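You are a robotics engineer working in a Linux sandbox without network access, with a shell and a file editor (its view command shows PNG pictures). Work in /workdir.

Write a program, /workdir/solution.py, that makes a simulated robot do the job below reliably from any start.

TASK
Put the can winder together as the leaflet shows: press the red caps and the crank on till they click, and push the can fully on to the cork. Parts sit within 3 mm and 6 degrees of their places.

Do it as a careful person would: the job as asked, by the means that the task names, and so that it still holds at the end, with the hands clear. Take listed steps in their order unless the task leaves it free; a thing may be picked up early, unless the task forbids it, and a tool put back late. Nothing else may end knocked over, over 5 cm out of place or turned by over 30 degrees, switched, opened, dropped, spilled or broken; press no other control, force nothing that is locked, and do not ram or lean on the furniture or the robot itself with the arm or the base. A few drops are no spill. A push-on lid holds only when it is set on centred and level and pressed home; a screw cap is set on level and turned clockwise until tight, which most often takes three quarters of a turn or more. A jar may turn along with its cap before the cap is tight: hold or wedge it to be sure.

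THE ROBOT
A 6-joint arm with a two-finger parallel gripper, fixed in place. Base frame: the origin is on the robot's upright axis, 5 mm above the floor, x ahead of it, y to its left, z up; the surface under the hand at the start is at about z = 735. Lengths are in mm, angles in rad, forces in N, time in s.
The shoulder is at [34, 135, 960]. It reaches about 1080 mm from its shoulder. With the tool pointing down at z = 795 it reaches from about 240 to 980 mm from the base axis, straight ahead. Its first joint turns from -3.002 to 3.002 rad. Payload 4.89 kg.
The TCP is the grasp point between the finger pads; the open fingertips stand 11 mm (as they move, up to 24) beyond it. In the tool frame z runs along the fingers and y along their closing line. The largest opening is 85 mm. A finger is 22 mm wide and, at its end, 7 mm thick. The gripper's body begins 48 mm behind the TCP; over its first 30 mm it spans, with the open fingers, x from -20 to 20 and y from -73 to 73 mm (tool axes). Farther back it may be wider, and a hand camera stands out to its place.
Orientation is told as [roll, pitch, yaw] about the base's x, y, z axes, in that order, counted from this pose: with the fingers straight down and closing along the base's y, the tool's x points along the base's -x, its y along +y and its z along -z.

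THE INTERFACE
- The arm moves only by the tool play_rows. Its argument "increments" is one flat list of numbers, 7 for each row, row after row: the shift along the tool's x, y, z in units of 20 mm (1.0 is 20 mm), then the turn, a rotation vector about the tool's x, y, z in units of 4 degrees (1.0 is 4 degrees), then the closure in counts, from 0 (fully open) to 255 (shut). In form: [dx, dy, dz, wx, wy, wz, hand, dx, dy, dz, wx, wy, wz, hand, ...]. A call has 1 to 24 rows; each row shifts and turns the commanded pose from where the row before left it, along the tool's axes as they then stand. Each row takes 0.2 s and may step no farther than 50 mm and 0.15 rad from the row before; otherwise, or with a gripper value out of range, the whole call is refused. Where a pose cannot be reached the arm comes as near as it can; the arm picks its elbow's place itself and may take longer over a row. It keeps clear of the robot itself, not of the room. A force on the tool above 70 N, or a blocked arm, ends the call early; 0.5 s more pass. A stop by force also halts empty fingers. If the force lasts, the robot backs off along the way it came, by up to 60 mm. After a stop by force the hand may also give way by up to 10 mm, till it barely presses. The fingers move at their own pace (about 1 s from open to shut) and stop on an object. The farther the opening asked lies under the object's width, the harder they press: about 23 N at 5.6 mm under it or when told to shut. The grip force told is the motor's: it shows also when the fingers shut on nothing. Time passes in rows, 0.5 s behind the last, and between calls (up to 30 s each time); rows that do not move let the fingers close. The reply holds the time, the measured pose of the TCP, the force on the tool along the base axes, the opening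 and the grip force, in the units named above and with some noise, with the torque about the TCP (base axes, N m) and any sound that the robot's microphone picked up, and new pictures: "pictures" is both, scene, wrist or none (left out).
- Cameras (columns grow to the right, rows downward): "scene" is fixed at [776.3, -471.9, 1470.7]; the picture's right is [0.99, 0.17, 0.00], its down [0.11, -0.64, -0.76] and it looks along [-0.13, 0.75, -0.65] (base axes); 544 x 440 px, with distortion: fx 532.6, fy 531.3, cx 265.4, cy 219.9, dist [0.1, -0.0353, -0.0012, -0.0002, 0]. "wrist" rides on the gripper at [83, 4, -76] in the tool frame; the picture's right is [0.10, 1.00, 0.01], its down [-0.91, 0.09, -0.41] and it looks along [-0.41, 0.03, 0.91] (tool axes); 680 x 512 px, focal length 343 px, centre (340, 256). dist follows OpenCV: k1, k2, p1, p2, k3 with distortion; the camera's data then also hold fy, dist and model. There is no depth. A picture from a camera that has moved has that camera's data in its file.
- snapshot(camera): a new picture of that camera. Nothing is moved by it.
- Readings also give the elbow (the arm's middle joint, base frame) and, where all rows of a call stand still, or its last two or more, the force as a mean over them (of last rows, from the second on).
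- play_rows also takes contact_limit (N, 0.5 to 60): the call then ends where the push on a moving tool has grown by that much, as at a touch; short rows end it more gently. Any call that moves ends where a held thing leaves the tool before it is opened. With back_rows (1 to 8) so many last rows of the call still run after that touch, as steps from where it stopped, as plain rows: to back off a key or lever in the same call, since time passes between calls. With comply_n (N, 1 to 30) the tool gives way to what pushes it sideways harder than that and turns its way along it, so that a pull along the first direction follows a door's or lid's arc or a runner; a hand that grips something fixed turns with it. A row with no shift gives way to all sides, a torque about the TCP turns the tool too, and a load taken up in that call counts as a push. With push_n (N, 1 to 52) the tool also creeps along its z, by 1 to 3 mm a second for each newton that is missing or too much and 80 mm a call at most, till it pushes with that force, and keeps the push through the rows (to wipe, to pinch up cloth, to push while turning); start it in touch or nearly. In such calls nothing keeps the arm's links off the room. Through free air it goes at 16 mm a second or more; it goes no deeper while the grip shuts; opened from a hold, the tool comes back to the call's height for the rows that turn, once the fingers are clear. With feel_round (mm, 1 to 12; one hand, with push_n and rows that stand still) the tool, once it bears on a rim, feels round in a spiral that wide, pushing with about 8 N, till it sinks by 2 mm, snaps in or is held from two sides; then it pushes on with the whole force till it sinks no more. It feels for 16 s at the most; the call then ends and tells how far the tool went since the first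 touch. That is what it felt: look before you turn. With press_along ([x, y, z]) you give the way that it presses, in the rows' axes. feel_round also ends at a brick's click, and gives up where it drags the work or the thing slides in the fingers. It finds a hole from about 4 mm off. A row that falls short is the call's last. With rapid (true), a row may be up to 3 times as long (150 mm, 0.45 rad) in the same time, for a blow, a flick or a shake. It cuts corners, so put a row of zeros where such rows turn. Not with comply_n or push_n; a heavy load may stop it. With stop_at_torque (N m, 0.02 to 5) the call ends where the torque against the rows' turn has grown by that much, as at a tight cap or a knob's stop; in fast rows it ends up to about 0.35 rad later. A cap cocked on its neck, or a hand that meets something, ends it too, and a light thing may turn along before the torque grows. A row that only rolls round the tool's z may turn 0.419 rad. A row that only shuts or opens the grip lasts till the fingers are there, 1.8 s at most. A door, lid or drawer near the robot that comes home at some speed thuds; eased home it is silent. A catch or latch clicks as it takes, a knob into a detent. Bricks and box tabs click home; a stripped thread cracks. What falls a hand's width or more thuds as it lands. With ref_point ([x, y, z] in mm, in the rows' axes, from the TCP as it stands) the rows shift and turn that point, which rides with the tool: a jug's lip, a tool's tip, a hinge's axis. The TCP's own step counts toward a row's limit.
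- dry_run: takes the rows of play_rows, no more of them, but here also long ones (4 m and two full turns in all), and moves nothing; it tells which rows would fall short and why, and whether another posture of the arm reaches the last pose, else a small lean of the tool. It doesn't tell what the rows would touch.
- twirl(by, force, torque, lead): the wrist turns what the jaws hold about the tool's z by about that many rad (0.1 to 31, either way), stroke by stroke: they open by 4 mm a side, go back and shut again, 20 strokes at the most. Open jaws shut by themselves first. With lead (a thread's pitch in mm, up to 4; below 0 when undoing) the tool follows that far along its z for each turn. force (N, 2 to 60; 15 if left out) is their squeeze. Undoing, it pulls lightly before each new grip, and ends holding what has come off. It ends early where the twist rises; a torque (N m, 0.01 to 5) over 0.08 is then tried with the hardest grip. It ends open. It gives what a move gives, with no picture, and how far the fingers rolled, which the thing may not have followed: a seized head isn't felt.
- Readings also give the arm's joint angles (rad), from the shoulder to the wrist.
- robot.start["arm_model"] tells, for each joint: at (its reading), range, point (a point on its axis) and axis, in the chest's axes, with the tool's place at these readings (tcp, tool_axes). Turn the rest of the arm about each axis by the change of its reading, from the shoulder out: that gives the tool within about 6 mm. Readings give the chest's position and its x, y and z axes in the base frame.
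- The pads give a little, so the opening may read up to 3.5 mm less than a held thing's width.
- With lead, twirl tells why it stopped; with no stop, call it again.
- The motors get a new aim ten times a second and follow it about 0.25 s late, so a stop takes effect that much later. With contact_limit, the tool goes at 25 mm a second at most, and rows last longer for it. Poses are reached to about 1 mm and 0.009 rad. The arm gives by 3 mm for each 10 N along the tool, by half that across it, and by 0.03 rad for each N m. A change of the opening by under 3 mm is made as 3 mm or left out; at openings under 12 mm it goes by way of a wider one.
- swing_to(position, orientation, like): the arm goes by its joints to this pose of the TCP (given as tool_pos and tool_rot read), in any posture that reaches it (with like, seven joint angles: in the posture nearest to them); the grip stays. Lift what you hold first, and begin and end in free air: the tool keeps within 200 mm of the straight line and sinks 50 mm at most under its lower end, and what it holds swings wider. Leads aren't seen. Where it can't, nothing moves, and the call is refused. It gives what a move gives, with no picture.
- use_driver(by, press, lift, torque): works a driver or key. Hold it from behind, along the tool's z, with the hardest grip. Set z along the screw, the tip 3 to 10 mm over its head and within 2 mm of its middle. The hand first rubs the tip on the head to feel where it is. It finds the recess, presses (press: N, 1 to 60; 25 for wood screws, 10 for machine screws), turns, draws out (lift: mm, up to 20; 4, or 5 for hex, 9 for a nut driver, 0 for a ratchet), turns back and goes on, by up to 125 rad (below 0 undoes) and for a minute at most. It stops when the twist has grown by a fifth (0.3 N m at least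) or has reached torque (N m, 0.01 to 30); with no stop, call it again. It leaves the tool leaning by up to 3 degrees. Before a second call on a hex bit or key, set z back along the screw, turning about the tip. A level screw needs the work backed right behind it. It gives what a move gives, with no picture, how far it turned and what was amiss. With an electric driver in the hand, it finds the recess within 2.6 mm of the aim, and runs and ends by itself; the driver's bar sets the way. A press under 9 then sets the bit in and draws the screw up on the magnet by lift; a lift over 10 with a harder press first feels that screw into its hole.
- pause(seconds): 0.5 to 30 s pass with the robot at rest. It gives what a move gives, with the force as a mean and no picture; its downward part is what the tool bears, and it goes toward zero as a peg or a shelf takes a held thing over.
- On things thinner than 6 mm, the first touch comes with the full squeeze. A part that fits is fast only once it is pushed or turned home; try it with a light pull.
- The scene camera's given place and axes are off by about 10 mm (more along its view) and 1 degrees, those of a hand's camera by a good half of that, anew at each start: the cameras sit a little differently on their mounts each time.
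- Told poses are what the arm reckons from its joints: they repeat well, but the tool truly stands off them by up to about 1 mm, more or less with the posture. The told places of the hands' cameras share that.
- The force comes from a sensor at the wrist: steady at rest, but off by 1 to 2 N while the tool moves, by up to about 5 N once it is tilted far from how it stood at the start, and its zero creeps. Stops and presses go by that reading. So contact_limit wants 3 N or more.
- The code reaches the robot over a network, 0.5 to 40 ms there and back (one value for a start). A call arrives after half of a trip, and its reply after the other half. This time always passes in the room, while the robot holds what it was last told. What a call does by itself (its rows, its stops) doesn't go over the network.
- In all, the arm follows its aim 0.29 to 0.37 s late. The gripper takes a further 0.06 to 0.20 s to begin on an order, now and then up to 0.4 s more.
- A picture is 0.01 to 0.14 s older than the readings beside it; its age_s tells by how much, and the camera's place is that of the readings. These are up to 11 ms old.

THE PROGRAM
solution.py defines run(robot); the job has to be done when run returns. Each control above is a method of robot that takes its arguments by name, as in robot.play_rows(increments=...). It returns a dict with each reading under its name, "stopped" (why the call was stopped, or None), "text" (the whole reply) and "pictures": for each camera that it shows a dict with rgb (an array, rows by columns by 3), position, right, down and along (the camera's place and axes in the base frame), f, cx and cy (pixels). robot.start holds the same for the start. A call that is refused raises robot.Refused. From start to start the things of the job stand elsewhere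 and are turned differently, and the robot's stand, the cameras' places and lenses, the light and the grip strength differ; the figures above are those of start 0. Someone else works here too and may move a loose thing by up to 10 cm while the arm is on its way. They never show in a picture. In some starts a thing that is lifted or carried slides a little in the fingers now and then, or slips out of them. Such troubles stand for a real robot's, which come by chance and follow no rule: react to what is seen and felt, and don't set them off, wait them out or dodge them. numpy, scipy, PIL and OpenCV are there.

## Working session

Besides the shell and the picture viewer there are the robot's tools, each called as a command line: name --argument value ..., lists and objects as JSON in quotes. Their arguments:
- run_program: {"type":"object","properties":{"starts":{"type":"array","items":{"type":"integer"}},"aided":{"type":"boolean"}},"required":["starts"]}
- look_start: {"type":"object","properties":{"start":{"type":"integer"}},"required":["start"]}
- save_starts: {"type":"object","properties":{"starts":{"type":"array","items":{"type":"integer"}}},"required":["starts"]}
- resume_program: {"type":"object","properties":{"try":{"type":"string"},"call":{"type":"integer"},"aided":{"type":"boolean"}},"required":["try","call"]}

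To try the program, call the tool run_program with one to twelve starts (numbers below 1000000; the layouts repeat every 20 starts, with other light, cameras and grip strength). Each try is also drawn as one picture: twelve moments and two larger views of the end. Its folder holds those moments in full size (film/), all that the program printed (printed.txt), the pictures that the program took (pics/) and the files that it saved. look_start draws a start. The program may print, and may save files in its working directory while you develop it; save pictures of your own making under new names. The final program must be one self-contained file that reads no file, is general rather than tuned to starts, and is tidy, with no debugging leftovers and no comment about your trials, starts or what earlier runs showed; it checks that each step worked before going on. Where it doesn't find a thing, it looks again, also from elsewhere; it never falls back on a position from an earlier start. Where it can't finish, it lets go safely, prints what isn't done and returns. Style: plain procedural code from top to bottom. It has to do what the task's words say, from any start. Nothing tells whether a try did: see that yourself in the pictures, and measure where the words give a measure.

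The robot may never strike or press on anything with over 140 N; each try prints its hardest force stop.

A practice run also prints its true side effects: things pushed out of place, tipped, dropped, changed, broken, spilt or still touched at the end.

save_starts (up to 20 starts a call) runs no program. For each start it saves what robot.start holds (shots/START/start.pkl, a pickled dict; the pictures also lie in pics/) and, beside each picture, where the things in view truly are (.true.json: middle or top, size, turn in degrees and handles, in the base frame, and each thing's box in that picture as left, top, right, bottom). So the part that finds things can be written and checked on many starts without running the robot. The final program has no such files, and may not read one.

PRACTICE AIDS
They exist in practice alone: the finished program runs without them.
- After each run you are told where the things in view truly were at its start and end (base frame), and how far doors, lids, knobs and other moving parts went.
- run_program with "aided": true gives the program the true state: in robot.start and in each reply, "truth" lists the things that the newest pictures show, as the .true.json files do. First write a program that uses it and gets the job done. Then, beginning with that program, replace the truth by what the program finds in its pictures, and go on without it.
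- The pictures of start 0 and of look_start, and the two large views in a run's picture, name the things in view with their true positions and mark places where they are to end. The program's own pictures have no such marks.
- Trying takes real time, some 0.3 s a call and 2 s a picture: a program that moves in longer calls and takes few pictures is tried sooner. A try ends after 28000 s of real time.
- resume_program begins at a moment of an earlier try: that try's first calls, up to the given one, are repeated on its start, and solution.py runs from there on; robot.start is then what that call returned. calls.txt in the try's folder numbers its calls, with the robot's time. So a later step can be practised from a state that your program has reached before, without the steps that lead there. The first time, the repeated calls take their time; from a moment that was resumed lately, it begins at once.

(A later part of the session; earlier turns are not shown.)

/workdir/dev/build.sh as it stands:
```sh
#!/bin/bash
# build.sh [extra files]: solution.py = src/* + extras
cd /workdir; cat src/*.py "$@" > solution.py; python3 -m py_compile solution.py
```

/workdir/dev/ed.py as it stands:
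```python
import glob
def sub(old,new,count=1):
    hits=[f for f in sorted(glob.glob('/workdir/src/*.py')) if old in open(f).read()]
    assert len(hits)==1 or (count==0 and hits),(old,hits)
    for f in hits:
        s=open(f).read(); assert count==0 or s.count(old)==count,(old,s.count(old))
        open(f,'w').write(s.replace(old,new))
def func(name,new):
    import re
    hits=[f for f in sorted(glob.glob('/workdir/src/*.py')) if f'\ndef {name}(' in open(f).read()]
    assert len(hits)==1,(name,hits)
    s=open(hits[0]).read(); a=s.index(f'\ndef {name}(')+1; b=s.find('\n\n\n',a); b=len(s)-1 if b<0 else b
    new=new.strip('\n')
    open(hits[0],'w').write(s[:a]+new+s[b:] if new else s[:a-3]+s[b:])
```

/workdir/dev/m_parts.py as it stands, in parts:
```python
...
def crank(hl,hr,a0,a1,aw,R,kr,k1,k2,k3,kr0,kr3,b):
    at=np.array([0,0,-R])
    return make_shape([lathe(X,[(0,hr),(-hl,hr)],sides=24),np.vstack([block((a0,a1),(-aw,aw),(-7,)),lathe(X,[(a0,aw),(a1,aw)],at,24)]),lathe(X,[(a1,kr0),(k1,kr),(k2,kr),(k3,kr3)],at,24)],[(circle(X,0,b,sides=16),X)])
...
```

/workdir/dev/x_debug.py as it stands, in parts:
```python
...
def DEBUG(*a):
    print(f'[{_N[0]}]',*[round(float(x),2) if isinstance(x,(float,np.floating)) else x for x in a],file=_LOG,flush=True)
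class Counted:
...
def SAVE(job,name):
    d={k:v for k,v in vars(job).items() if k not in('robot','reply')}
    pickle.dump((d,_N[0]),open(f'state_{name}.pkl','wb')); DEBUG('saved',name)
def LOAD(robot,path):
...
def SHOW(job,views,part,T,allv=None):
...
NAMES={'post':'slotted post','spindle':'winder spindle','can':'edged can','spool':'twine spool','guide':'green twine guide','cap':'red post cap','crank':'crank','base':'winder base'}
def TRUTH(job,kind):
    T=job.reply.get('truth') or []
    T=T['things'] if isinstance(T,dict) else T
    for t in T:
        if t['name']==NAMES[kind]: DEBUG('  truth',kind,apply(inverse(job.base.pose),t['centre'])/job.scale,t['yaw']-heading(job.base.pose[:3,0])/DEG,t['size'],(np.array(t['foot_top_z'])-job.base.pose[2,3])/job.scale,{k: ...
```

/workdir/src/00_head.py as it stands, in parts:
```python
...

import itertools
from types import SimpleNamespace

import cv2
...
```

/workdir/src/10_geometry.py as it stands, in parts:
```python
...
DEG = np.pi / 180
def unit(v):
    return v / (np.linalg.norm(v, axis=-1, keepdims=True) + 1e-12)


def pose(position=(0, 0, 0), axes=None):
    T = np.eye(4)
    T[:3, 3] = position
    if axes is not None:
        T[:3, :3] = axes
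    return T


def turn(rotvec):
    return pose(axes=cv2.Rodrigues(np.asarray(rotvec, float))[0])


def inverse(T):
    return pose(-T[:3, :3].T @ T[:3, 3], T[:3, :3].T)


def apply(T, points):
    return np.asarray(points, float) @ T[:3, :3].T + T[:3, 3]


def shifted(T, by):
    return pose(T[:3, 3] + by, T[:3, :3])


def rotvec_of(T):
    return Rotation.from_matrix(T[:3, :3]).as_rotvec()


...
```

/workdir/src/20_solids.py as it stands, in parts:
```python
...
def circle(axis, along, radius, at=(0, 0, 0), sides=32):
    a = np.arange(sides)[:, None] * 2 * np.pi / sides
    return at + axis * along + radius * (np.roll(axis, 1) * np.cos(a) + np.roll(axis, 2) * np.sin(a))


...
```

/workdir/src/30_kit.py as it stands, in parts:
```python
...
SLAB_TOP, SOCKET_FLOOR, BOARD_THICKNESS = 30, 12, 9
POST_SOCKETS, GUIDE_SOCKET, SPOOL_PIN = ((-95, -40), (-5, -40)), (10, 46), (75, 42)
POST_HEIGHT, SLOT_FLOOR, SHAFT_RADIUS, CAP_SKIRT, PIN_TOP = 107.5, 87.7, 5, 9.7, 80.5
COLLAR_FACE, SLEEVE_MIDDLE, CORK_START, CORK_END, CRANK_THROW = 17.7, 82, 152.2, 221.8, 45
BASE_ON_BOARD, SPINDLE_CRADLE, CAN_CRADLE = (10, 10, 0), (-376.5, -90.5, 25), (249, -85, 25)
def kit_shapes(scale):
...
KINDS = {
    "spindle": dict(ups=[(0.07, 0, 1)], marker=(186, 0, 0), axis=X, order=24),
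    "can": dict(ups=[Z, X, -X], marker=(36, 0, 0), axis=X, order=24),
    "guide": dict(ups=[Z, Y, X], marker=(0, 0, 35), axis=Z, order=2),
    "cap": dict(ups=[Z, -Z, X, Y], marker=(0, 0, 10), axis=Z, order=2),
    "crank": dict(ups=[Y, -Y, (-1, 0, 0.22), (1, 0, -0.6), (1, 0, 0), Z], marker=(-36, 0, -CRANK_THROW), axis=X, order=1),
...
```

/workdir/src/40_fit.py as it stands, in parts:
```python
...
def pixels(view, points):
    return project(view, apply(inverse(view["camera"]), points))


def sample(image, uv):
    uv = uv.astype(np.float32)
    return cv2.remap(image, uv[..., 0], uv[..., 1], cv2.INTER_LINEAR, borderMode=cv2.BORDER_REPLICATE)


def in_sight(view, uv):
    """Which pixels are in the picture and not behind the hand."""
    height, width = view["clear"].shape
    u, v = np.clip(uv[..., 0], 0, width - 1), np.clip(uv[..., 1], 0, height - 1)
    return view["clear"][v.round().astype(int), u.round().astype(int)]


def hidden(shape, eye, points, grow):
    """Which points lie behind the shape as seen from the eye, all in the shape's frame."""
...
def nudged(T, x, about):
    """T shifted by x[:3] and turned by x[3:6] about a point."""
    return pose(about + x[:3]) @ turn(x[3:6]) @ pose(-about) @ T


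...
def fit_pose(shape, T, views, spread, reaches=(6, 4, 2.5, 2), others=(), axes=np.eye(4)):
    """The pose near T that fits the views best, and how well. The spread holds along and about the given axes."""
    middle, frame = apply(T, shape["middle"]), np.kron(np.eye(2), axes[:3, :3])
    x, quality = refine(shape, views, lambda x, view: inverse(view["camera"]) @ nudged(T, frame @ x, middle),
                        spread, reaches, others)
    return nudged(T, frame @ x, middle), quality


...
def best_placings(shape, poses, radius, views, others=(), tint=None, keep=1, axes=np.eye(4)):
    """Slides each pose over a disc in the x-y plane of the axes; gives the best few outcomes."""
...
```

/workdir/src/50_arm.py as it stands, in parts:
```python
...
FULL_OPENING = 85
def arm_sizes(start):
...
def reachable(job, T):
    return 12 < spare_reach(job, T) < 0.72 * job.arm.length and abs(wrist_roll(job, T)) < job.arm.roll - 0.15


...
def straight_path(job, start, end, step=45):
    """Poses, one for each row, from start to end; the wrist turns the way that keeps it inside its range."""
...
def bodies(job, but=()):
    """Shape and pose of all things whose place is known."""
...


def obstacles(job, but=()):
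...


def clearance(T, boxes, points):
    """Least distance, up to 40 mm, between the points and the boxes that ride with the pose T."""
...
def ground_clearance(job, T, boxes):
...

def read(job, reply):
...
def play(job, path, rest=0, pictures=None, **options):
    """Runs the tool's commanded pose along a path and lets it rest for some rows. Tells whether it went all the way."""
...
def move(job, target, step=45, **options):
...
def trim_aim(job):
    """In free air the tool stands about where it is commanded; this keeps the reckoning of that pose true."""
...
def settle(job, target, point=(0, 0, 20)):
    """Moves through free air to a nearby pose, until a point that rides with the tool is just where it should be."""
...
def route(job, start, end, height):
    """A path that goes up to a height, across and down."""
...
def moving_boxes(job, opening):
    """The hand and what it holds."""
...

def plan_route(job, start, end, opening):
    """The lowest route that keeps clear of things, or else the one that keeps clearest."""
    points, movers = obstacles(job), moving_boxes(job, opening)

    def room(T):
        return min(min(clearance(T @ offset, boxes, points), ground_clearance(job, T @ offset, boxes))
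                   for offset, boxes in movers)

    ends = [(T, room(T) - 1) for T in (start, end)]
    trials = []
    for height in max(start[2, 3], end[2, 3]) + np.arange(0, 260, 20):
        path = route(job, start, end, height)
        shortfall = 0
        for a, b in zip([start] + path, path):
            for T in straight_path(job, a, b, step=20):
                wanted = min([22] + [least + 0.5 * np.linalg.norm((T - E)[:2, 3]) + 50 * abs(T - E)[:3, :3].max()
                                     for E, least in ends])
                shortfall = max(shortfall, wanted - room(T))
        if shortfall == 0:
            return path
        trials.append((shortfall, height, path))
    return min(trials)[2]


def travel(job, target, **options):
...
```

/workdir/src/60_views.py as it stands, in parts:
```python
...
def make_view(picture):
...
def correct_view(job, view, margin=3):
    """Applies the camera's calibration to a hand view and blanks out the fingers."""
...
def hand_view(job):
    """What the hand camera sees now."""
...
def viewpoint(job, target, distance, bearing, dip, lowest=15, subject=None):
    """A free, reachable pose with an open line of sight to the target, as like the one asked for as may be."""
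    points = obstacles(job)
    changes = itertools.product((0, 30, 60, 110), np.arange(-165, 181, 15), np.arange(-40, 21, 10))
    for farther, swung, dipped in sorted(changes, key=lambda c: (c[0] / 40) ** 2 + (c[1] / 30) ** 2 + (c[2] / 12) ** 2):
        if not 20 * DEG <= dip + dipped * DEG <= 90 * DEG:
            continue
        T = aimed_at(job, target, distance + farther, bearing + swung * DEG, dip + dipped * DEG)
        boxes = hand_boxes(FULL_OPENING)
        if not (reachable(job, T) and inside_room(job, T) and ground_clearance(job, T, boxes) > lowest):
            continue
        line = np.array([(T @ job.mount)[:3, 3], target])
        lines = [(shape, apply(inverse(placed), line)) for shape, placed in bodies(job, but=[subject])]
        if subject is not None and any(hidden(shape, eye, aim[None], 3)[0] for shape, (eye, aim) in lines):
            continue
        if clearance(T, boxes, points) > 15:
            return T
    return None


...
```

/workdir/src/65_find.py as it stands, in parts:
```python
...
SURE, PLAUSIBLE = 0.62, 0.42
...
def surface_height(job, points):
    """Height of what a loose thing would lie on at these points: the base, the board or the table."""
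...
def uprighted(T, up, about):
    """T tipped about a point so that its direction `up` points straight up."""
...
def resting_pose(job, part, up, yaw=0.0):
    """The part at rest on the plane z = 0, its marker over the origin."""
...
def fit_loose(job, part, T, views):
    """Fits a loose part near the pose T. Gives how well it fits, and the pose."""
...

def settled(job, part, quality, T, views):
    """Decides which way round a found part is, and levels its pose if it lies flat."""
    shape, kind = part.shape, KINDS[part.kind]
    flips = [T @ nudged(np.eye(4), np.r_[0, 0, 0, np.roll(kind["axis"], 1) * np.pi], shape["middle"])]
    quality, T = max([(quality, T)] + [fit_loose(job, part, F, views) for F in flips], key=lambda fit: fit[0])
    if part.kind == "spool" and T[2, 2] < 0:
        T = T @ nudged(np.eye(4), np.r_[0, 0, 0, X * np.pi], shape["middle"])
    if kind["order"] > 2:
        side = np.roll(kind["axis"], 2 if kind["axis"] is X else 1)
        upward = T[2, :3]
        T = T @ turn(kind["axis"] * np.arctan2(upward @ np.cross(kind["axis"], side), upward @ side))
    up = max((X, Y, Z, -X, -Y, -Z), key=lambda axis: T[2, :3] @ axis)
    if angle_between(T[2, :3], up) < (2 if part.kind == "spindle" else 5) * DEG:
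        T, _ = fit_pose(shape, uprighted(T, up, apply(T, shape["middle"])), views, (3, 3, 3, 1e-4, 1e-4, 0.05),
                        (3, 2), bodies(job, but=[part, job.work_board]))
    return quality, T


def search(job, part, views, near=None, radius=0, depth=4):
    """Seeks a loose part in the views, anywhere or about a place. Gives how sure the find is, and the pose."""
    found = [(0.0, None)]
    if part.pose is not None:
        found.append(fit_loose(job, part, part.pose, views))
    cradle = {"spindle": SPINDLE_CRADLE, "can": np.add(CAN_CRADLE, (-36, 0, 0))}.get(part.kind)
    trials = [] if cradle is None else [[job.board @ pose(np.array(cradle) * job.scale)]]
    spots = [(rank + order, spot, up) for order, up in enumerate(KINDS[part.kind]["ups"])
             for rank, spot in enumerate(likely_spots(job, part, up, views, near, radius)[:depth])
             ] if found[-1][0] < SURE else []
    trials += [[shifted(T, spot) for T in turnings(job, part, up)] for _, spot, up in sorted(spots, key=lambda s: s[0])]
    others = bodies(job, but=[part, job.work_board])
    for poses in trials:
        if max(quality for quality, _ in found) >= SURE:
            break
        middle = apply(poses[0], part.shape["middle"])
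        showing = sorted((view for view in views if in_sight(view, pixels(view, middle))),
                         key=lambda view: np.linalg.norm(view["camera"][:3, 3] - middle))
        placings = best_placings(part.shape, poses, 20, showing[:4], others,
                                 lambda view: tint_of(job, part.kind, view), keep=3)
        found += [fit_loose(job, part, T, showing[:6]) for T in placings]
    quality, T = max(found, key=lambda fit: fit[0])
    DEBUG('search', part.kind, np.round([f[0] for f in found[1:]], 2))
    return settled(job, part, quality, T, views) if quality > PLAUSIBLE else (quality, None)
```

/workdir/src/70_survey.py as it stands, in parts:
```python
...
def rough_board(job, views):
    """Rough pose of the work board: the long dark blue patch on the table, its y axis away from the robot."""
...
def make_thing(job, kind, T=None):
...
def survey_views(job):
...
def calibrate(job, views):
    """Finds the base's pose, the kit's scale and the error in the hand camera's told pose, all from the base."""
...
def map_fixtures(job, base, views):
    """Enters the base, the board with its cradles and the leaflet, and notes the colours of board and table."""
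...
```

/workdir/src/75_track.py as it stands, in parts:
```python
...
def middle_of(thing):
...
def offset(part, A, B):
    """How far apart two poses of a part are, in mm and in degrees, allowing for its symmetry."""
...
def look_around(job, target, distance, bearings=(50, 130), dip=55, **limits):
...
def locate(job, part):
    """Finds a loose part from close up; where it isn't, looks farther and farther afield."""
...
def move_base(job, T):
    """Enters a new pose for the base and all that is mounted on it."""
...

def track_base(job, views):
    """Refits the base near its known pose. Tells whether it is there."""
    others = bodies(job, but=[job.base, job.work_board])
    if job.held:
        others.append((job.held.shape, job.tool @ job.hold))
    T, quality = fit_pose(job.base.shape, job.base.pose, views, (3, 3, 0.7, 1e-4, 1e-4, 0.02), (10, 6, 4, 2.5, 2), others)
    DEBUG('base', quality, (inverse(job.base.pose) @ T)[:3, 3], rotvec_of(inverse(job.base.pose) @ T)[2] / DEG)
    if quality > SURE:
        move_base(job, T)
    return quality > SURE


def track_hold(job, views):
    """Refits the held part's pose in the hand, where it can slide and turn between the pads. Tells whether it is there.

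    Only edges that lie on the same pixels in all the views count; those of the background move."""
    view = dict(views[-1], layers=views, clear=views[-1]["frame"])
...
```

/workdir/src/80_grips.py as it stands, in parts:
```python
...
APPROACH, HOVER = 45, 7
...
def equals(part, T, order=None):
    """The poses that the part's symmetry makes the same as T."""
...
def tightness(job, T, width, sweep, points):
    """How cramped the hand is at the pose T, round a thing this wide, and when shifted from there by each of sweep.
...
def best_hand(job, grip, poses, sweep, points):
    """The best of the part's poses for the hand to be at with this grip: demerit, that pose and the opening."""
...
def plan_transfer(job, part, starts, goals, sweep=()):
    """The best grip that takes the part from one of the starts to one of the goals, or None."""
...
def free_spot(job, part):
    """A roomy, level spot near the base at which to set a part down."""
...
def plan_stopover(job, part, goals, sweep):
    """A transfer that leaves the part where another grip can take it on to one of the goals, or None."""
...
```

View /workdir/view/a.png

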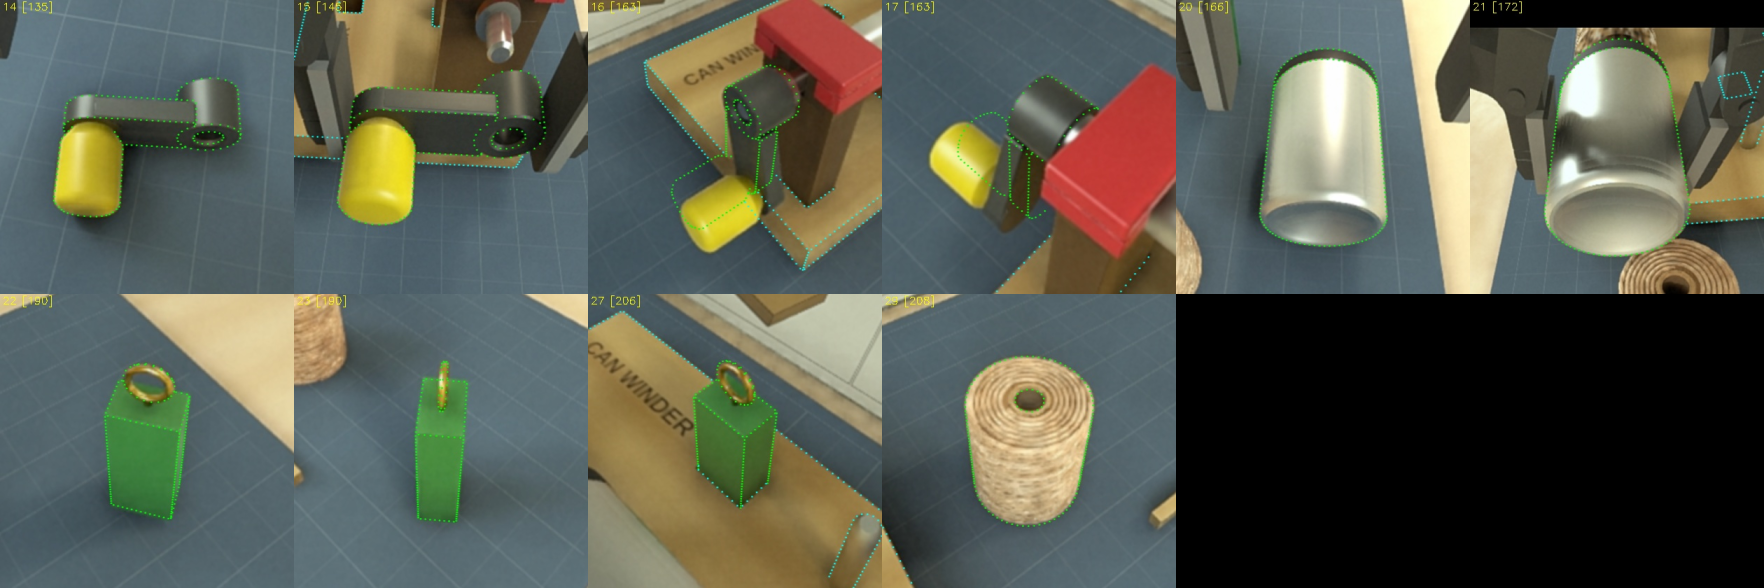

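```bash
cd /workdir && cat > src/82_handle.py <<'EOF'


# ---------------------------------------------------------------- taking and setting down


def aim_fingers(job, opening):
    """Sets the opening that the fingers take during the next move."""
    job.closure = int(np.clip(round(255 * (1 - opening / FULL_OPENING)), 0, 255))


def set_fingers(job, opening):
    aim_fingers(job, opening)
    play(job, [], rest=2)


def force(job):
    return np.array(job.reply.get("mean force", job.reply["force"]))


def holding(job):
    """Whether the part is still between the fingers. If it is not, it is expected somewhere under them."""
    part = job.held
    if part is not None and job.reply["grip_width"] < 3:
        DEBUG('LOST', part.kind, job.reply['stopped'])
        T = job.tool @ job.hold
        middle = apply(T, part.shape["middle"])
        part.pose, job.held = shifted(T, Z * (surface_height(job, middle) + 15 - middle[2])), None
        move(job, shifted(job.aim, Z * 40), step=15, rest=5)
    return job.held is not None


def take_hold(job, part, plan):
    """Closes the planned grip on a located part, unless it has been moved meanwhile. Tells whether it holds."""
    grip, others = plan.grip, bodies(job, but=[part, job.work_board])
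    aim_fingers(job, plan.opening)
    if not travel(job, plan.start @ grip.tool @ pose(-Z * APPROACH), pictures="wrist"):
        return False
    view = hand_view(job)
    T, quality = fit_pose(part.shape, plan.start, [view], (2, 2, 0.3, 0.003, 0.003, 0.02), others=others)
    DEBUG('pregrasp', quality, np.round(offset(part, T, plan.start), 1))
    SHOW(job, [view], part, T)
    if quality < PLAUSIBLE:
        return False
    target = T @ grip.tool
    settle(job, target @ pose(-Z * APPROACH))
    move(job, target, step=5, contact_limit=5)
    DEBUG('at grasp', (inverse(target) @ job.tool)[:3, 3], force(job))
    if np.linalg.norm((job.tool - target)[:3, 3]) < 3:
        error = inverse(target) @ job.tool
        hold = inverse(grip.tool @ pose(error[:3, 3] * [1, 0, 1]) @ turn(rotvec_of(error) * Y))
        set_fingers(job, 0)
        DEBUG('closed', job.reply['grip_width'], grip.width, job.reply['finger_force'], force(job))
        if abs(job.reply["grip_width"] - grip.width + 0.5) < 3:
            job.held, job.hold, job.width = part, hold, grip.width
            return True
        set_fingers(job, plan.opening)
    move(job, target @ pose(-Z * APPROACH), step=15)
    return False


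def let_go(job):
    """Opens the fingers a little and draws the hand back along them."""
    job.held.pose, job.held = job.tool @ job.hold, None
    set_fingers(job, job.width + 9)
    move(job, job.aim @ pose(-Z * APPROACH), step=12)
    trim_aim(job)


def sight_in(job, target, way):
    """Brings the held part short of where the hand's target has it, and looks how it and the base sit now."""
    near = shifted(target, -way * 12)
    asides = [shifted(near, Z * 15 + near[:3, :3] @ (x, y, 0) * [1, 1, 0]) for x in (18, -18) for y in (18, -18)]
    points, movers, views = obstacles(job), moving_boxes(job, job.width), []
    for T in (max(asides, key=lambda T: min(15, room_at(job, T, movers, points)) * reachable(job, T)), near):
        travel(job, T, pictures="wrist")
        if not holding(job):
            return False
        views.append(hand_view(job))
    track_hold(job, views)
    track_base(job, views[1:])
    return True


def set_down(job, T=None):
    """Sets the held part down at the pose T, or else on a free spot, and lets go once it is borne."""
    part = job.held
    if T is None:
        spot, grip = free_spot(job, part), SimpleNamespace(tool=inverse(job.hold), width=job.width)
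        rests = [E for up in KINDS[part.kind]["ups"] for yaw in range(0, 360, 30)
                 for E in equals(part, shifted(resting_pose(job, part, up, yaw * DEG), spot))]
        T = best_hand(job, grip, rests, [], obstacles(job, but=[job.work_board]))[1]
        if T is None:
            T = uprighted(pose(spot, job.tool[:3, :3]), -Z, spot) @ job.hold
            T = shifted(T, Z * (spot[2] - apply(T, part.shape["corners"])[:, 2].min()))
    if sight_in(job, shifted(T @ inverse(job.hold), Z * 15), -Z):
        move(job, shifted(T @ inverse(job.hold), Z * 15), step=15, rest=1)
        move(job, shifted(job.aim, -Z * 45), step=3, contact_limit=4)
        if holding(job):
            let_go(job)
EOF
cat > src/85_steps.py <<'EOF'


# ---------------------------------------------------------------- the leaflet's steps

AXIS_Y, AXIS_HEIGHT, SPINDLE_TIP = POST_SOCKETS[0][1], SOCKET_FLOOR + SLOT_FLOOR + SHAFT_RADIUS, -132
CAP_HEIGHT = SOCKET_FLOOR + POST_HEIGHT - CAP_SKIRT
SOCKET_DEPTH = SLAB_TOP - SOCKET_FLOOR

# A step's seat is in the base's frame. The part goes on along `way` over `stretch`; some click at the end.
Step = namedtuple("Step", "name kind seat way stretch clicks")
STEPS = (
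    Step("post at the can's end", "post", (*POST_SOCKETS[1], SOCKET_FLOOR), -Z, SOCKET_DEPTH, False),
    Step("post at the crank's end", "post", (*POST_SOCKETS[0], SOCKET_FLOOR), -Z, SOCKET_DEPTH, False),
    Step("spindle", "spindle", (SPINDLE_TIP, AXIS_Y, AXIS_HEIGHT), -Z, POST_HEIGHT - SLOT_FLOOR + 4, False),
    Step("cap at the crank's end", "cap", (*POST_SOCKETS[0], CAP_HEIGHT), -Z, CAP_SKIRT, True),
    Step("cap at the can's end", "cap", (*POST_SOCKETS[1], CAP_HEIGHT), -Z, CAP_SKIRT, True),
    Step("crank", "crank", (SPINDLE_TIP + COLLAR_FACE, AXIS_Y, AXIS_HEIGHT), X, COLLAR_FACE, True),
    Step("can", "can", (SPINDLE_TIP + CORK_START, AXIS_Y, AXIS_HEIGHT), -X, CORK_END - CORK_START, True),
    Step("twine guide", "guide", (*GUIDE_SOCKET, SOCKET_FLOOR), -Z, SOCKET_DEPTH, False),
    Step("spool", "spool", (*SPOOL_PIN, SLAB_TOP), -Z, PIN_TOP - SLAB_TOP, False))
GENTLE, FIRM = 8, 48


def seat_of(job, step):
    return job.base.pose @ pose(np.array(step.seat) * job.scale)


def way_of(job, step):
    return job.base.pose[:3, :3] @ step.way


def clicked(job):
    return any(sound in str(job.reply.get("heard")) for sound in ("click", "snap", "pop"))


def push_home(job, step, target):
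    """Pushes the held part toward the hand's target, yielding sideways. Tells whether it went home."""
    way = way_of(job, step)
    play(job, [], rest=2)
    free = force(job)
    move(job, target, step=4, contact_limit=6)
    home = False
    for _ in range(60):
        load, short = force(job) - free, (target - job.tool)[:3, 3] @ way
        push, sideways = -load @ way, load - way * (load @ way)
        DEBUG('push', (job.tool - target)[:3, 3] @ job.base.pose[:3, :3], load @ job.base.pose[:3, :3], job.reply.get('heard'), job.reply['grip_width'])
        home = clicked(job) if step.clicks else push > GENTLE and abs(short) < 3.5
        if home or short < -22 or push > (FIRM if step.clicks and short < 3.5 else GENTLE) or not holding(job):
            break
        play(job, [shifted(job.aim, 2 * way + 0.12 * unit(sideways) * max(0, np.linalg.norm(sideways) - 1))], rest=2)
    move(job, job.tool, step=4, rest=1)
    return home


def fit_on(job, step, plan):
    """Carries the held part to its seat and pushes it home. Tells whether it is there, still in the hand."""
    part, variant = job.held, inverse(seat_of(job, step)) @ plan.goal
    lead = step.stretch * job.scale + HOVER

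    def hand_at(back):
        return shifted(seat_of(job, step) @ variant @ inverse(job.hold), -way_of(job, step) * back)

    for across in (0, 0, 2, -2):
        if not sight_in(job, hand_at(lead), way_of(job, step)):
            return False
        if tightness(job, hand_at(0), job.width, [], obstacles(job))[0] == np.inf:
            return False
        aside = unit(np.cross(way_of(job, step), job.tool[:3, 1])) * across
        settle(job, shifted(hand_at(lead), aside), job.hold[:3, 3] if part.kind != "spindle" else np.zeros(3))
        SAVE(job, 'hover')
        if holding(job) and push_home(job, step, shifted(hand_at(0), aside)):
            return True
        if not holding(job):
            return False
        DEBUG('NOT HOME', step.name)
        move(job, shifted(job.aim, way_of(job, step) * ((hand_at(lead) - job.aim)[:3, 3] @ way_of(job, step))), step=5)
    return False


def crank_angle(job, crank):
    """How far the mounted crank is turned from hanging straight down."""
    up = (inverse(job.base.pose) @ crank.pose)[:3, 2]
    return np.arctan2(-up[1], up[2])


def true_up(job, along, angle):
    """With the can in the hand, shifts the spindle along its axis and turns it; the turning lets the posts stand up."""
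    axis = job.base.pose[:3, 0]
    start = shifted(job.tool, axis * along)
    move(job, start, step=3)
    for turned in (angle + (20 * DEG if angle < 0 else -20 * DEG), angle):
        now = rotvec_of(job.aim @ inverse(start)) @ axis
        play(job, [nudged(start, np.r_[0, 0, 0, axis * a], (start @ job.hold)[:3, 3]) for a in np.linspace(now, turned, 12)], rest=1)
        DEBUG('true_up', force(job), job.reply.get('heard'))


def refit_mounted(job, step, part, views):
    """Fits a part on its seat. Tells whether it is seen there."""
    seat, others = seat_of(job, step), bodies(job, but=[part, job.work_board])
    poses = [seat]
    if part.kind == "crank":
        poses = best_placings(part.shape, equals(part, seat, 72), 4, views, others, keep=3)
    T, quality = max((fit_pose(part.shape, T, views, (4, 2, 2, 0.04, 0.04, 0.04), (9, 6, 4, 2.5, 2), others, seat)
                      for T in poses), key=lambda fit: fit[1])
    DEBUG('check', step.name, quality, apply(inverse(seat) @ T, part.shape['middle']) - part.shape['middle'], rotvec_of(inverse(seat) @ T) / DEG)
    if quality > PLAUSIBLE:
        part.pose = T
    return quality > PLAUSIBLE and np.linalg.norm((inverse(seat) @ T)[:3, 3] * [0.3, 1, 1]) < 3


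def plan_step(job, step, part):
    """A transfer to the seat, or else one to a stopover. Also tells which of the two it is."""
    goals = equals(part, seat_of(job, step), 24 if part.kind == "crank" else None)
    if part.kind == "crank":
        goals = [T for T in goals if T[2, 2] > -0.3]
    sweep = [-way_of(job, step) * (step.stretch + HOVER)]
    plan = plan_transfer(job, part, equals(part, part.pose), goals, sweep)
    return (plan, True) if plan else (plan_stopover(job, part, goals, sweep), False)


def carry_out(job, step):
    """Works on a step until its part is seen on its seat. Gives that part, or None."""
    loose = [thing for thing in job.things if thing.kind == step.kind and not thing.mounted]
    loose.sort(key=lambda part: np.inf if part.pose is None else -middle_of(part)[2])
    for _ in range(10):
        part = loose[0]
        SAVE(job, 'attempt')
        aim_fingers(job, FULL_OPENING)
        plan, direct = plan_step(job, step, part) if locate(job, part) else (None, False)
        DEBUG('plan', direct, plan and (plan.demerit, plan.grip.width))
        if plan is None:
            return None
        if not take_hold(job, part, plan):
            continue
        move(job, shifted(job.aim, Z * 30), step=10)
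        if not holding(job):
            continue
        if not direct:
            set_down(job, plan.goal)
        elif fit_on(job, step, plan):
            if part.kind == "can":
                true_up(job, (seat_of(job, step) - job.tool @ job.hold)[:3, 3] @ job.base.pose[:3, 0], 0)
            let_go(job)
            aim_fingers(job, FULL_OPENING)
            part.pose, part.mounted = seat_of(job, step), True
            views = look_around(job, middle_of(part), 210, (40, 110) if part.kind == "crank" else (50, 130), subject=part)
            track_base(job, views)
            part.mounted = refit_mounted(job, step, part, views)
            SHOW(job, views, part, part.pose); TRUTH(job, part.kind)
            if part.mounted:
                return part
        elif holding(job):
            set_down(job)
    return None
EOF
cat > src/90_run.py <<'EOF'


# ---------------------------------------------------------------- the job


def find_work_place(job):
    """Finds the board, the base and the loose parts. Tells whether the base was found."""
    start = hand_view(job)
    job.mount = inverse(job.tool) @ start["camera"]
    views = [start]
    for _ in range(3):
        job.board = rough_board(job, [make_view(job.robot.start["pictures"]["scene"])] + [correct_view(job, v, 10) for v in views])
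        job.things = []
        for x in (-90, 90):
            make_thing(job, "leaflet", job.board @ pose((x, 120, -BOARD_THICKNESS)))
        views = [correct_view(job, view, 8) for view in survey_views(job)]
        base = calibrate(job, views)
        if base is not None:
            views = [correct_view(job, view) for view in views]
            map_fixtures(job, base, views)
            for kind in ("spindle", "can", "guide", "cap", "cap", "crank", "spool", "post", "post"):
                part = make_thing(job, kind)
                part.pose = search(job, part, views)[1]
            return True
    return False


def run(robot):
    robot = Counted(robot)  # DEBUG
    job = SimpleNamespace(robot=robot, arm=arm_sizes(robot.start), scale=0.965, shapes=kit_shapes(0.965),
                          camera_error=np.eye(4), closure=0, things=[], held=None, done=[])
    read(job, robot.start)
    job.aim = job.tool
    if find_work_place(job):
        assemble(job)


def assemble(job):
    for step in STEPS[len(job.done):]:
        DEBUG('=====', step.name)
        part = carry_out(job, step)
        if part is None:
            break
        job.done.append(part)
    SAVE(job, 'end')
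    views = look_around(job, apply(job.base.pose, (-20, -20, 80)), 260, (30, 90, 150), 50)
    track_base(job, views)
    for step, part in zip(STEPS, job.done):
        refit_mounted(job, step, part, views)
    FINAL(job)
    if len(job.done) < len(STEPS):
        print("Not done:", ", ".join(step.name for step in STEPS[len(job.done):]))
EOF
cd dev && cat > t.py <<'EOF'
from ed import *
sub("import itertools\n","import itertools\nfrom collections import namedtuple\n")
func('plan_route','''
def room_at(job, T, movers, points):
    """How much room the hand and its load have at the pose T."""
    return min(min(clearance(T @ place, boxes, points), ground_clearance(job, T @ place, boxes)) for place, boxes in movers)


def plan_route(job, start, end, opening):
    """The lowest route that keeps clear of things, or else the one that keeps clearest."""
    points, movers = obstacles(job), moving_boxes(job, opening)
    ends = [(T, room_at(job, T, movers, points) - 1) for T in (start, end)]
    trials = []
    for height in max(start[2, 3], end[2, 3]) + np.arange(0, 260, 20):
        path = route(job, start, end, height)
        shortfall = 0
        for a, b in zip([start] + path, path):
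            for T in straight_path(job, a, b, step=20):
                wanted = min([22] + [least + 0.5 * np.linalg.norm((T - E)[:2, 3]) + 50 * abs(T - E)[:3, :3].max()
                                     for E, least in ends])
                shortfall = max(shortfall, wanted - room_at(job, T, movers, points))
        if shortfall == 0:
            return path
        trials.append((shortfall, height, path))
    DEBUG('ROUTE shortfall', min(trials)[0])
    return min(trials)[2]
''')
sub('''        line = np.array([(T @ job.mount)[:3, 3], target])
''','''        eye = (T @ job.mount)[:3, 3]
        line = np.array([eye, target + unit(eye - target) * 40])
''')
sub('''hidden(shape, eye, aim[None], 3)[0] for shape, (eye, aim) in lines''','''hidden(shape, ends[0], ends[1:], 3)[0] for shape, ends in lines''')
func('track_base','''
def track_base(job, views):
    """Refits the base, which slides if it is pushed hard. Tells whether it was found."""
    shape, spread, reaches = job.base.shape, (3, 3, 0.5, 1e-4, 1e-4, 0.02), (10, 6, 4, 2.5, 2)
    others = bodies(job, but=[job.base, job.work_board]) + ([(job.held.shape, job.tool @ job.hold)] if job.held else [])
    fits = [fit_pose(shape, job.base.pose, views, spread, reaches, others)]
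    if fits[0][1] < 0.75 and views:
        turned = [job.base.pose @ turn(Z * angle * DEG) for angle in range(-30, 31, 2)]
        fits += [fit_pose(shape, T, views, spread, reaches, others)
                 for T in best_placings(shape, turned, 110, views, others, keep=4)]
    T, quality = max(fits, key=lambda fit: fit[1])
    DEBUG('base', quality, len(fits), (inverse(job.base.pose) @ T)[:3, 3], rotvec_of(inverse(job.base.pose) @ T)[2] / DEG)
    if quality > SURE:
        move_base(job, T)
    return quality > SURE
''')
sub('''    flips = [T @ nudged(np.eye(4), np.r_[0, 0, 0, np.roll(kind["axis"], 1) * np.pi], shape["middle"])]
    quality, T = max([(quality, T)] + [fit_loose(job, part, F, views) for F in flips], key=lambda fit: fit[0])
''','''    flipped = T @ nudged(np.eye(4), np.r_[0, 0, 0, np.roll(kind["axis"], 1) * np.pi], shape["middle"])
    fits = [(quality, T), fit_loose(job, part, flipped, views)]
    quality, T = max(fits, key=lambda fit: -band_lightness(job, fit[1], views) if part.kind == "can" else fit[0])
''')
sub('''def settled(job''','''def band_lightness(job, T, views):
    """How light the can's wall is next to its mouth, if it is at this pose; there it has a black band."""
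    ring = circle(X, 3.2, 25) * job.scale
    values = []
    for view in views:
        facing = (unit(apply(inverse(T), view["camera"][:3, 3]) - ring) * unit(ring * [0, 1, 1])).sum(1) > 0.3
        uv = pixels(view, apply(T, ring))
        values.extend(sample(view["tones"], uv[None])[0, facing & in_sight(view, uv), 1])
    return np.mean(values or [255])


def settled(job''')
sub('''    cradle = {"spindle": SPINDLE_CRADLE, "can": np.add(CAN_CRADLE, (-36, 0, 0))}.get(part.kind)
''','''    cradle = {"spindle": SPINDLE_CRADLE, "can": np.subtract(CAN_CRADLE, KINDS["can"]["marker"])}.get(part.kind)
''')
EOF
python3 t.py; cd ..
python3 - <<'EOF'
s=open('/workdir/dev/x_debug.py').read()
s=s.replace("open(f'state_{name}.pkl','wb')); DEBUG('saved',name)","open(f'state_{_N[0]}_{name}.pkl','wb'))")
s=s.replace("d={k:v for k,v in vars(job).items() if k not in('robot','reply')}","import copy; d=copy.deepcopy({k:v for k,v in vars(job).items() if k not in('robot','reply','shapes')})\n    for t in d['things']: t.shape=None")
s+='''def FINAL(job):
    T=job.reply.get('truth') or []
    T=T['things'] if isinstance(T,dict) else T
    b=[t for t in T if t['name']=='winder base']
    if not b: return
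    B=pose([*b[0]['centre'][:2],job.base.pose[2,3]],job.base.pose[:3,:3]); out=[]
    for st in STEPS:
        want=np.array(st.seat)*job.scale+job.shapes[st.kind]['middle']
        E=[apply(inverse(B),t['centre'])-want for t in T if t['name']==NAMES[st.kind]]
        out.append(f"{st.kind[:3]} "+(','.join(f'{x:.0f}' for x in min(E,key=np.linalg.norm)) if E else '?'))
    DEBUG('FINAL',' '.join(out).replace('-0','0'))
'''
open('/workdir/dev/x_debug.py','w').write(s)
EOF
dev/build.sh dev/x_debug.py
```

```text
(no output)
```

run_program --starts '[0,1,2,5,6,9]' --aided true

```text
start 0: the program ran to its end; ended at 815 s after 463 calls; force stops 0; side effects: none; picture: runs/012_start0/film.png
truly, at the start (base frame, mm): slotted post middle [601.0, 251.0, 793.0], turned 67.0 degrees; slotted post middle [974.0, 36.0, 785.0], turned -171.0 degrees; winder spindle middle [446.0, 437.0, 767.0], turned -135.0 degrees; edged can middle [788.0, 102.0, 766.0], turned 45.0 degrees; twine spool middle [849.0, 169.0, 771.0], turned -170.0 degrees; green twine guide middle [894.0, 83.0, 786.0], turned -37.0 degrees; red post cap middle [534.0, 319.0, 751.0], turned -150.0 degrees; red post cap middle [450.0, 638.0, 748.0], turned -16.0 degrees; crank middle [565.0, 491.0, 755.0], turned 1.0 degrees; winder base middle [693.0, 321.0, 781.0], turned -45.0 degrees; blue work board middle [680.0, 321.0, 753.0], turned -45.0 degrees
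truly, at the end (base frame, mm): slotted post middle [635.0, 274.0, 805.0], turned -24.0 degrees; slotted post middle [531.0, 124.0, 744.0], turned 107.0 degrees; winder spindle middle [610.0, 285.0, 832.0], turned 168.0 degrees; edged can middle [788.0, 102.0, 766.0], turned 45.0 degrees; twine spool middle [850.0, 169.0, 771.0], turned -170.0 degrees; green twine guide middle [895.0, 83.0, 786.0], turned -37.0 degrees; red post cap middle [577.0, 126.0, 759.0], turned 135.0 degrees; red post cap middle [449.0, 639.0, 748.0], turned -17.0 degrees; crank middle [565.0, 491.0, 755.0], turned 1.0 degrees; winder base middle [657.0, 305.0, 781.0], turned -24.0 degrees; blue work board middle [680.0, 321.0, 753.0], turned -45.0 degrees; can winder leaflet middle [831.0, 514.0, 868.0], turned -45.0 degrees
Not done: cap at the crank's end, cap at the can's end, crank, can, twine guide, spool

start 1: the program ran to its end; ended at 627 s after 342 calls; force stops 0; side effects: none; picture: runs/012_start1/film.png
truly, at the start (base frame, mm): slotted post middle [768.0, 151.0, 800.0], turned 129.0 degrees; slotted post middle [617.0, 123.0, 751.0], turned -8.0 degrees; winder spindle middle [332.0, 530.0, 773.0], turned -130.0 degrees; edged can middle [704.0, 222.0, 773.0], turned 50.0 degrees; twine spool middle [719.0, 309.0, 778.0], turned -55.0 degrees; green twine guide middle [806.0, 171.0, 793.0], turned 118.0 degrees; red post cap middle [393.0, 579.0, 758.0], turned -17.0 degrees; red post cap middle [399.0, 740.0, 758.0], turned 119.0 degrees; crank middle [463.0, 584.0, 761.0], turned 10.0 degrees; winder base middle [591.0, 434.0, 788.0], turned -40.0 degrees; blue work board middle [577.0, 433.0, 760.0], turned -40.0 degrees
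truly, at the end (base frame, mm): slotted post middle [559.0, 409.0, 811.0], turned 139.0 degrees; slotted post middle [497.0, 465.0, 811.0], turned 138.0 degrees; winder spindle middle [549.0, 419.0, 848.0], turned 49.0 degrees; edged can middle [605.0, 370.0, 848.0], turned -130.0 degrees; twine spool middle [666.0, 416.0, 806.0], turned -72.0 degrees; green twine guide middle [624.0, 460.0, 804.0], turned 138.0 degrees; red post cap middle [583.0, 501.0, 786.0], turned -86.0 degrees; red post cap middle [559.0, 409.0, 861.0], turned -41.0 degrees; crank middle [469.0, 497.0, 828.0], turned -131.0 degrees; winder base middle [588.0, 434.0, 788.0], turned -42.0 degrees; blue work board middle [577.0, 433.0, 760.0], turned -40.0 degrees; can winder leaflet middle [765.0, 602.0, 874.0], turned -41.0 degrees
solution.py:1155: RuntimeWarning: invalid value encountered in arccos
  tilts = np.array([np.arccos(min(1, (-up @ grip.tool[:3, 2]).max())) for up in ups])

start 2: the program ran to its end; ended at 470 s after 228 calls; force stops 0; side effects: none; picture: runs/012_start2/film.png
truly, at the start (base frame, mm): slotted post middle [788.0, 218.0, 807.0], turned -128.0 degrees; slotted post middle [460.0, 312.0, 807.0], turned -147.0 degrees; winder spindle middle [271.0, 528.0, 779.0], turned -132.0 degrees; edged can middle [652.0, 189.0, 779.0], turned 48.0 degrees; twine spool middle [670.0, 324.0, 784.0], turned 167.0 degrees; green twine guide middle [763.0, 172.0, 800.0], turned 24.0 degrees; red post cap middle [308.0, 566.0, 763.0], turned -152.0 degrees; red post cap middle [347.0, 376.0, 759.0], turned -99.0 degrees; crank middle [411.0, 609.0, 766.0], turned 62.0 degrees; winder base middle [540.0, 417.0, 794.0], turned -42.0 degrees; blue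 work board middle [526.0, 417.0, 765.0], turned -42.0 degrees
truly, at the end (base frame, mm): slotted post middle [443.0, 452.0, 819.0], turned 138.0 degrees; slotted post middle [508.0, 392.0, 819.0], turned 138.0 degrees; winder spindle middle [496.0, 403.0, 858.0], turned 47.0 degrees; edged can middle [554.0, 350.0, 858.0], turned -133.0 degrees; twine spool middle [622.0, 399.0, 814.0], turned -134.0 degrees; green twine guide middle [577.0, 445.0, 811.0], turned 137.0 degrees; red post cap middle [444.0, 452.0, 872.0], turned 137.0 degrees; red post cap middle [508.0, 392.0, 872.0], turned 138.0 degrees; crank middle [409.0, 483.0, 836.0], turned -129.0 degrees; winder base middle [539.0, 418.0, 794.0], turned -43.0 degrees; blue work board middle [526.0, 417.0, 765.0], turned -42.0 degrees; can winder leaflet middle [697.0, 605.0, 878.0], turned -42.0 degrees
solution.py:1155: RuntimeWarning: invalid value encountered in arccos
  tilts = np.array([np.arccos(min(1, (-up @ grip.tool[:3, 2]).max())) for up in ups])

start 5: the program ran to its end; ended at 555 s after 274 calls; force stops 1, the hardest at 70 N; side effects: none; picture: runs/012_start5/film.png
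truly, at the start (base frame, mm): slotted post middle [541.0, 122.0, 755.0], turned 121.0 degrees; slotted post middle [805.0, -26.0, 795.0], turned -145.0 degrees; winder spindle middle [434.0, 444.0, 767.0], turned -139.0 degrees; edged can middle [773.0, 63.0, 767.0], turned 41.0 degrees; twine spool middle [870.0, 222.0, 772.0], turned -162.0 degrees; green twine guide middle [856.0, 29.0, 788.0], turned 119.0 degrees; red post cap middle [448.0, 600.0, 751.0], turned -160.0 degrees; red post cap middle [590.0, 582.0, 751.0], turned 155.0 degrees; crank middle [578.0, 509.0, 754.0], turned -166.0 degrees
truly, at the end (base frame, mm): slotted post middle [597.0, 348.0, 807.0], turned -49.0 degrees; slotted post middle [655.0, 281.0, 807.0], turned 131.0 degrees; winder spindle middle [645.0, 293.0, 846.0], turned 41.0 degrees; edged can middle [696.0, 233.0, 846.0], turned 39.0 degrees; twine spool middle [768.0, 273.0, 802.0], turned -178.0 degrees; green twine guide middle [729.0, 325.0, 800.0], turned 131.0 degrees; red post cap middle [655.0, 281.0, 860.0], turned 131.0 degrees; red post cap middle [597.0, 348.0, 860.0], turned 131.0 degrees; crank middle [568.0, 382.0, 824.0], turned 30.0 degrees; winder base middle [688.0, 303.0, 783.0], turned -49.0 degrees; blue work board middle [674.0, 304.0, 753.0], turned -49.0 degrees; can winder leaflet middle [867.0, 470.0, 866.0], turned -49.0 degrees

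start 6: the program ran to its end; ended at 636 s after 307 calls; force stops 0; side effects: none; picture: runs/012_start6/film.png
truly, at the start (base frame, mm): slotted post middle [935.0, 238.0, 807.0], turned -94.0 degrees; slotted post middle [947.0, 306.0, 807.0], turned 49.0 degrees; winder spindle middle [356.0, 573.0, 778.0], turned -128.0 degrees; edged can middle [765.0, 262.0, 778.0], turned 52.0 degrees; twine spool middle [831.0, 380.0, 783.0], turned -108.0 degrees; green twine guide middle [853.0, 255.0, 799.0], turned -137.0 degrees; red post cap middle [333.0, 692.0, 762.0], turned 53.0 degrees; red post cap middle [486.0, 547.0, 762.0], turned -10.0 degrees; crank middle [482.0, 659.0, 765.0], turned 137.0 degrees; blue work board middle [621.0, 481.0, 764.0], turned -38.0 degrees; winder base middle [635.0, 483.0, 794.0], turned -38.0 degrees
truly, at the end (base frame, mm): slotted post middle [549.0, 491.0, 819.0], turned -51.0 degrees; slotted post middle [492.0, 563.0, 819.0], turned -51.0 degrees; winder spindle middle [536.0, 508.0, 858.0], turned 38.0 degrees; edged can middle [954.0, -54.0, 769.0], turned -35.0 degrees; twine spool middle [831.0, 381.0, 783.0], turned -108.0 degrees; green twine guide middle [852.0, 255.0, 799.0], turned -137.0 degrees; red post cap middle [550.0, 491.0, 872.0], turned -51.0 degrees; red post cap middle [491.0, 565.0, 872.0], turned 129.0 degrees; crank middle [462.0, 601.0, 837.0], turned -25.0 degrees; winder base middle [584.0, 513.0, 794.0], turned -51.0 degrees; blue work board middle [620.0, 482.0, 764.0], turned -38.0 degrees; can winder leaflet middle [778.0, 682.0, 877.0], turned -38.0 degrees
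Not done: can, twine guide, spool

start 9: the program ran to its end; ended at 511 s after 265 calls; force stops 0; side effects: none; picture: runs/012_start9/film.png
truly, at the start (base frame, mm): slotted post middle [764.0, 73.0, 788.0], turned -107.0 degrees; slotted post middle [823.0, 184.0, 788.0], turned 146.0 degrees; winder spindle middle [332.0, 488.0, 762.0], turned 47.0 degrees; edged can middle [689.0, 167.0, 762.0], turned 47.0 degrees; twine spool middle [708.0, 260.0, 767.0], turned 143.0 degrees; green twine guide middle [773.0, 159.0, 781.0], turned -53.0 degrees; red post cap middle [345.0, 571.0, 747.0], turned 33.0 degrees; red post cap middle [417.0, 628.0, 747.0], turned 121.0 degrees; crank middle [454.0, 526.0, 750.0], turned 1.0 degrees
truly, at the end (base frame, mm): slotted post middle [544.0, 362.0, 800.0], turned 134.0 degrees; slotted post middle [487.0, 423.0, 800.0], turned 134.0 degrees; winder spindle middle [534.0, 372.0, 836.0], turned 43.0 degrees; edged can middle [587.0, 317.0, 836.0], turned -139.0 degrees; twine spool middle [651.0, 361.0, 794.0], turned 149.0 degrees; green twine guide middle [612.0, 407.0, 793.0], turned -46.0 degrees; red post cap middle [544.0, 362.0, 849.0], turned -46.0 degrees; red post cap middle [487.0, 423.0, 850.0], turned -46.0 degrees; crank middle [454.0, 449.0, 816.0], turned 43.0 degrees; winder base middle [574.0, 384.0, 776.0], turned -46.0 degrees; blue work board middle [571.0, 382.0, 748.0], turned -43.0 degrees; can winder leaflet middle [741.0, 566.0, 863.0], turned -44.0 degrees
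solution.py:1155: RuntimeWarning: invalid value encountered in arccos
  tilts = np.array([np.arccos(min(1, (-up @ grip.tool[:3, 2]).max())) for up in ups])
```

```bash
cd /workdir; cat > dev/brief.py <<'EOF'
import sys,re,glob,numpy as np
for d in sorted(sum((glob.glob(f'/workdir/runs/{a}*') for a in sys.argv[1:]),[]),key=lambda f:int(f.split('start')[1])):
    out=[];F=0;prev=None
    for l in open(d+'/log.txt'):
        n=l.split(']')[0][1:]
        if '=====' in l: out.append('|'+l.split('===== ')[1].replace('twine ','')[:3]); F=0
        elif ' push ' in l:
            v=re.findall(r'\[([^\]]*)\]',l); f=np.linalg.norm([float(x) for x in v[2].split()]); F=max(F,f)
            if 'None' not in l: out.append(f'{F:.0f}N'+l.split('] ')[-1].split()[0][0])
        elif 'NOT HOME' in l: out.append(f'NH@{n}({F:.0f})'); F=0
        elif ' hold ' in l:
            v=re.findall(r'\[([^\]]*)\]',l); a,b=(np.linalg.norm([float(x) for x in w.split()]) for w in v[1:3])
            if a>2 or b>2.5: out.append(f'h@{n}({a:.0f},{b:.0f}d)')
        elif ' plan False' in l: out.append(f'stop@{n}')
        elif ' locate ' in l and (' near ' not in l or 'False' in l or float(l.split()[4])<.62 or float(l.split('[')[2].split()[0])>10): out.append(f'loc@{n}{l.split()[3][0]}{l.split()[4][1:]}')
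        elif ' pregrasp ' in l and float(l.split()[2])<.5: out.append(f'pre@{n}:{l.split()[2]}')
        elif ' check ' in l and float(l.split('[')[1].split()[-1])<.45: out.append(f'chk@{n}{l.split()[2][:3]}')
        elif 'FINAL' in l: out.append('\n     '+l.split('FINAL')[1].strip())
        elif re.match(r'\[\d+\] [A-Z]{3}',l): out.append(l.split()[1]+'@'+n)
    print(d.split('/')[-1],' '.join(out))
EOF
python3 dev/brief.py 012
```

```text
012_start0 |pos |pos |spi |cap h@78(7,0d) NH@87(9) NH@100(10) NH@123(21) h@126(19,29d) NH@133(9) loc@142n.83 h@148(3,1d) NH@157(9) NH@182(20) h@185(20,4d) NH@202(1) h@205(20,4d) NH@224(15) h@227(21,18d) loc@233n.82 NH@263(21) h@266(22,2d) NH@273(12) NH@296(33) h@299(9,3d) NH@307(9) h@310(0,5d) loc@316n.82 NH@351(20) h@354(22,2d) NH@360(8) NH@384(29) h@387(19,9d) NH@408(50) h@411(22,33d) loc@417n.58 loc@419n.58 loc@421n.57 loc@426a.58 loc@428a.58 loc@430a.59 loc@441e.58 loc@443e.58 loc@445e.59 loc@456e.58 loc@458e.59 loc@460e.58 stop@460 chk@463pos chk@463spi 
     pos -3,0,1 pos 81,0,1 spi -15,0,-8 cap 89,-159,-94 cap 6,-159,-94 cra -30,169,-64 can 151,-94,-74 gui 299,-147,-11 spo 162,-83,-28
012_start1 |pos |pos |spi |cap h@87(17,45d) NH@102(50) NH@120(50) NH@138(50) NH@156(50) loc@165n.83 27Ns |cap 32Ns |cra 4Ns |can 17Np |gui NH@304(8) |spo chk@342cap 
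     pos 0,0,-1 pos 1,0,-1 spi 1,0,0 cap 84,0,0 cap 0,0,0 cra 1,5,1 can 3,1,0 gui 0,0,0 spo 0,-1,0
012_start2 |pos |pos |spi |cap 25Ns |cap 16Ns |cra 4Ns |can 11Np |gui h@182(4,2d) NH@190(9) |spo 
     pos 0,-1,0 pos 0,0,0 spi -1,-1,1 cap 1,0,1 cap 0,-1,1 cra -1,-1,1 can 1,0,1 gui 0,0,0 spo 0,1,1
012_start5 |pos h@17(2,2d) |pos loc@30n.8 |spi |cap 15Ns |cap LOST@108 loc@111n.0 loc@116a.87 16Ns |cra 3Ns |can 17Np |gui h@200(4,3d) NH@211(8) |spo pre@232:0.07 loc@234n.79 LOST@245 loc@248n.85 
     pos 0,0,-1 pos 1,0,-1 spi 0,1,0 cap 1,0,0 cap 0,0,0 cra 0,0,0 can 3,0,0 gui 0,0,0 spo 1,-1,0
012_start6 |pos |pos h@39(5,1d) |spi h@61(1,4d) |cap ROUTE@82 h@85(4,12d) NH@93(10) h@96(1,3d) 23Ns |cap h@119(3,1d) 34Ns |cra 5Ns |can NH@195(16) NH@220(16) NH@242(15) NH@266(16) LOST@280 loc@283n.26 stop@304 
     pos 0,-1,0 pos -2,0,0 spi -5,-1,0 cap -4,0,0 cap 1,0,0 cra -5,0,1 can 618,-27,-89 gui 359,1,-12 spo 183,68,-30
012_start9 |pos h@19(6,1d) |pos LOST@42 loc@45n.76 |spi |cap h@99(5,2d) NH@108(9) NH@117(9) 8Ns |cap 7Ns |cra 1Ns |can 17Np |gui |spo pre@241:0.09 loc@243n.89 
     pos 0,0,0 pos 0,1,0 spi 1,0,0 cap 0,1,2 cap 0,0,1 cra 1,-5,1 can 5,1,0 gui 0,1,1 spo 0,1,0
```

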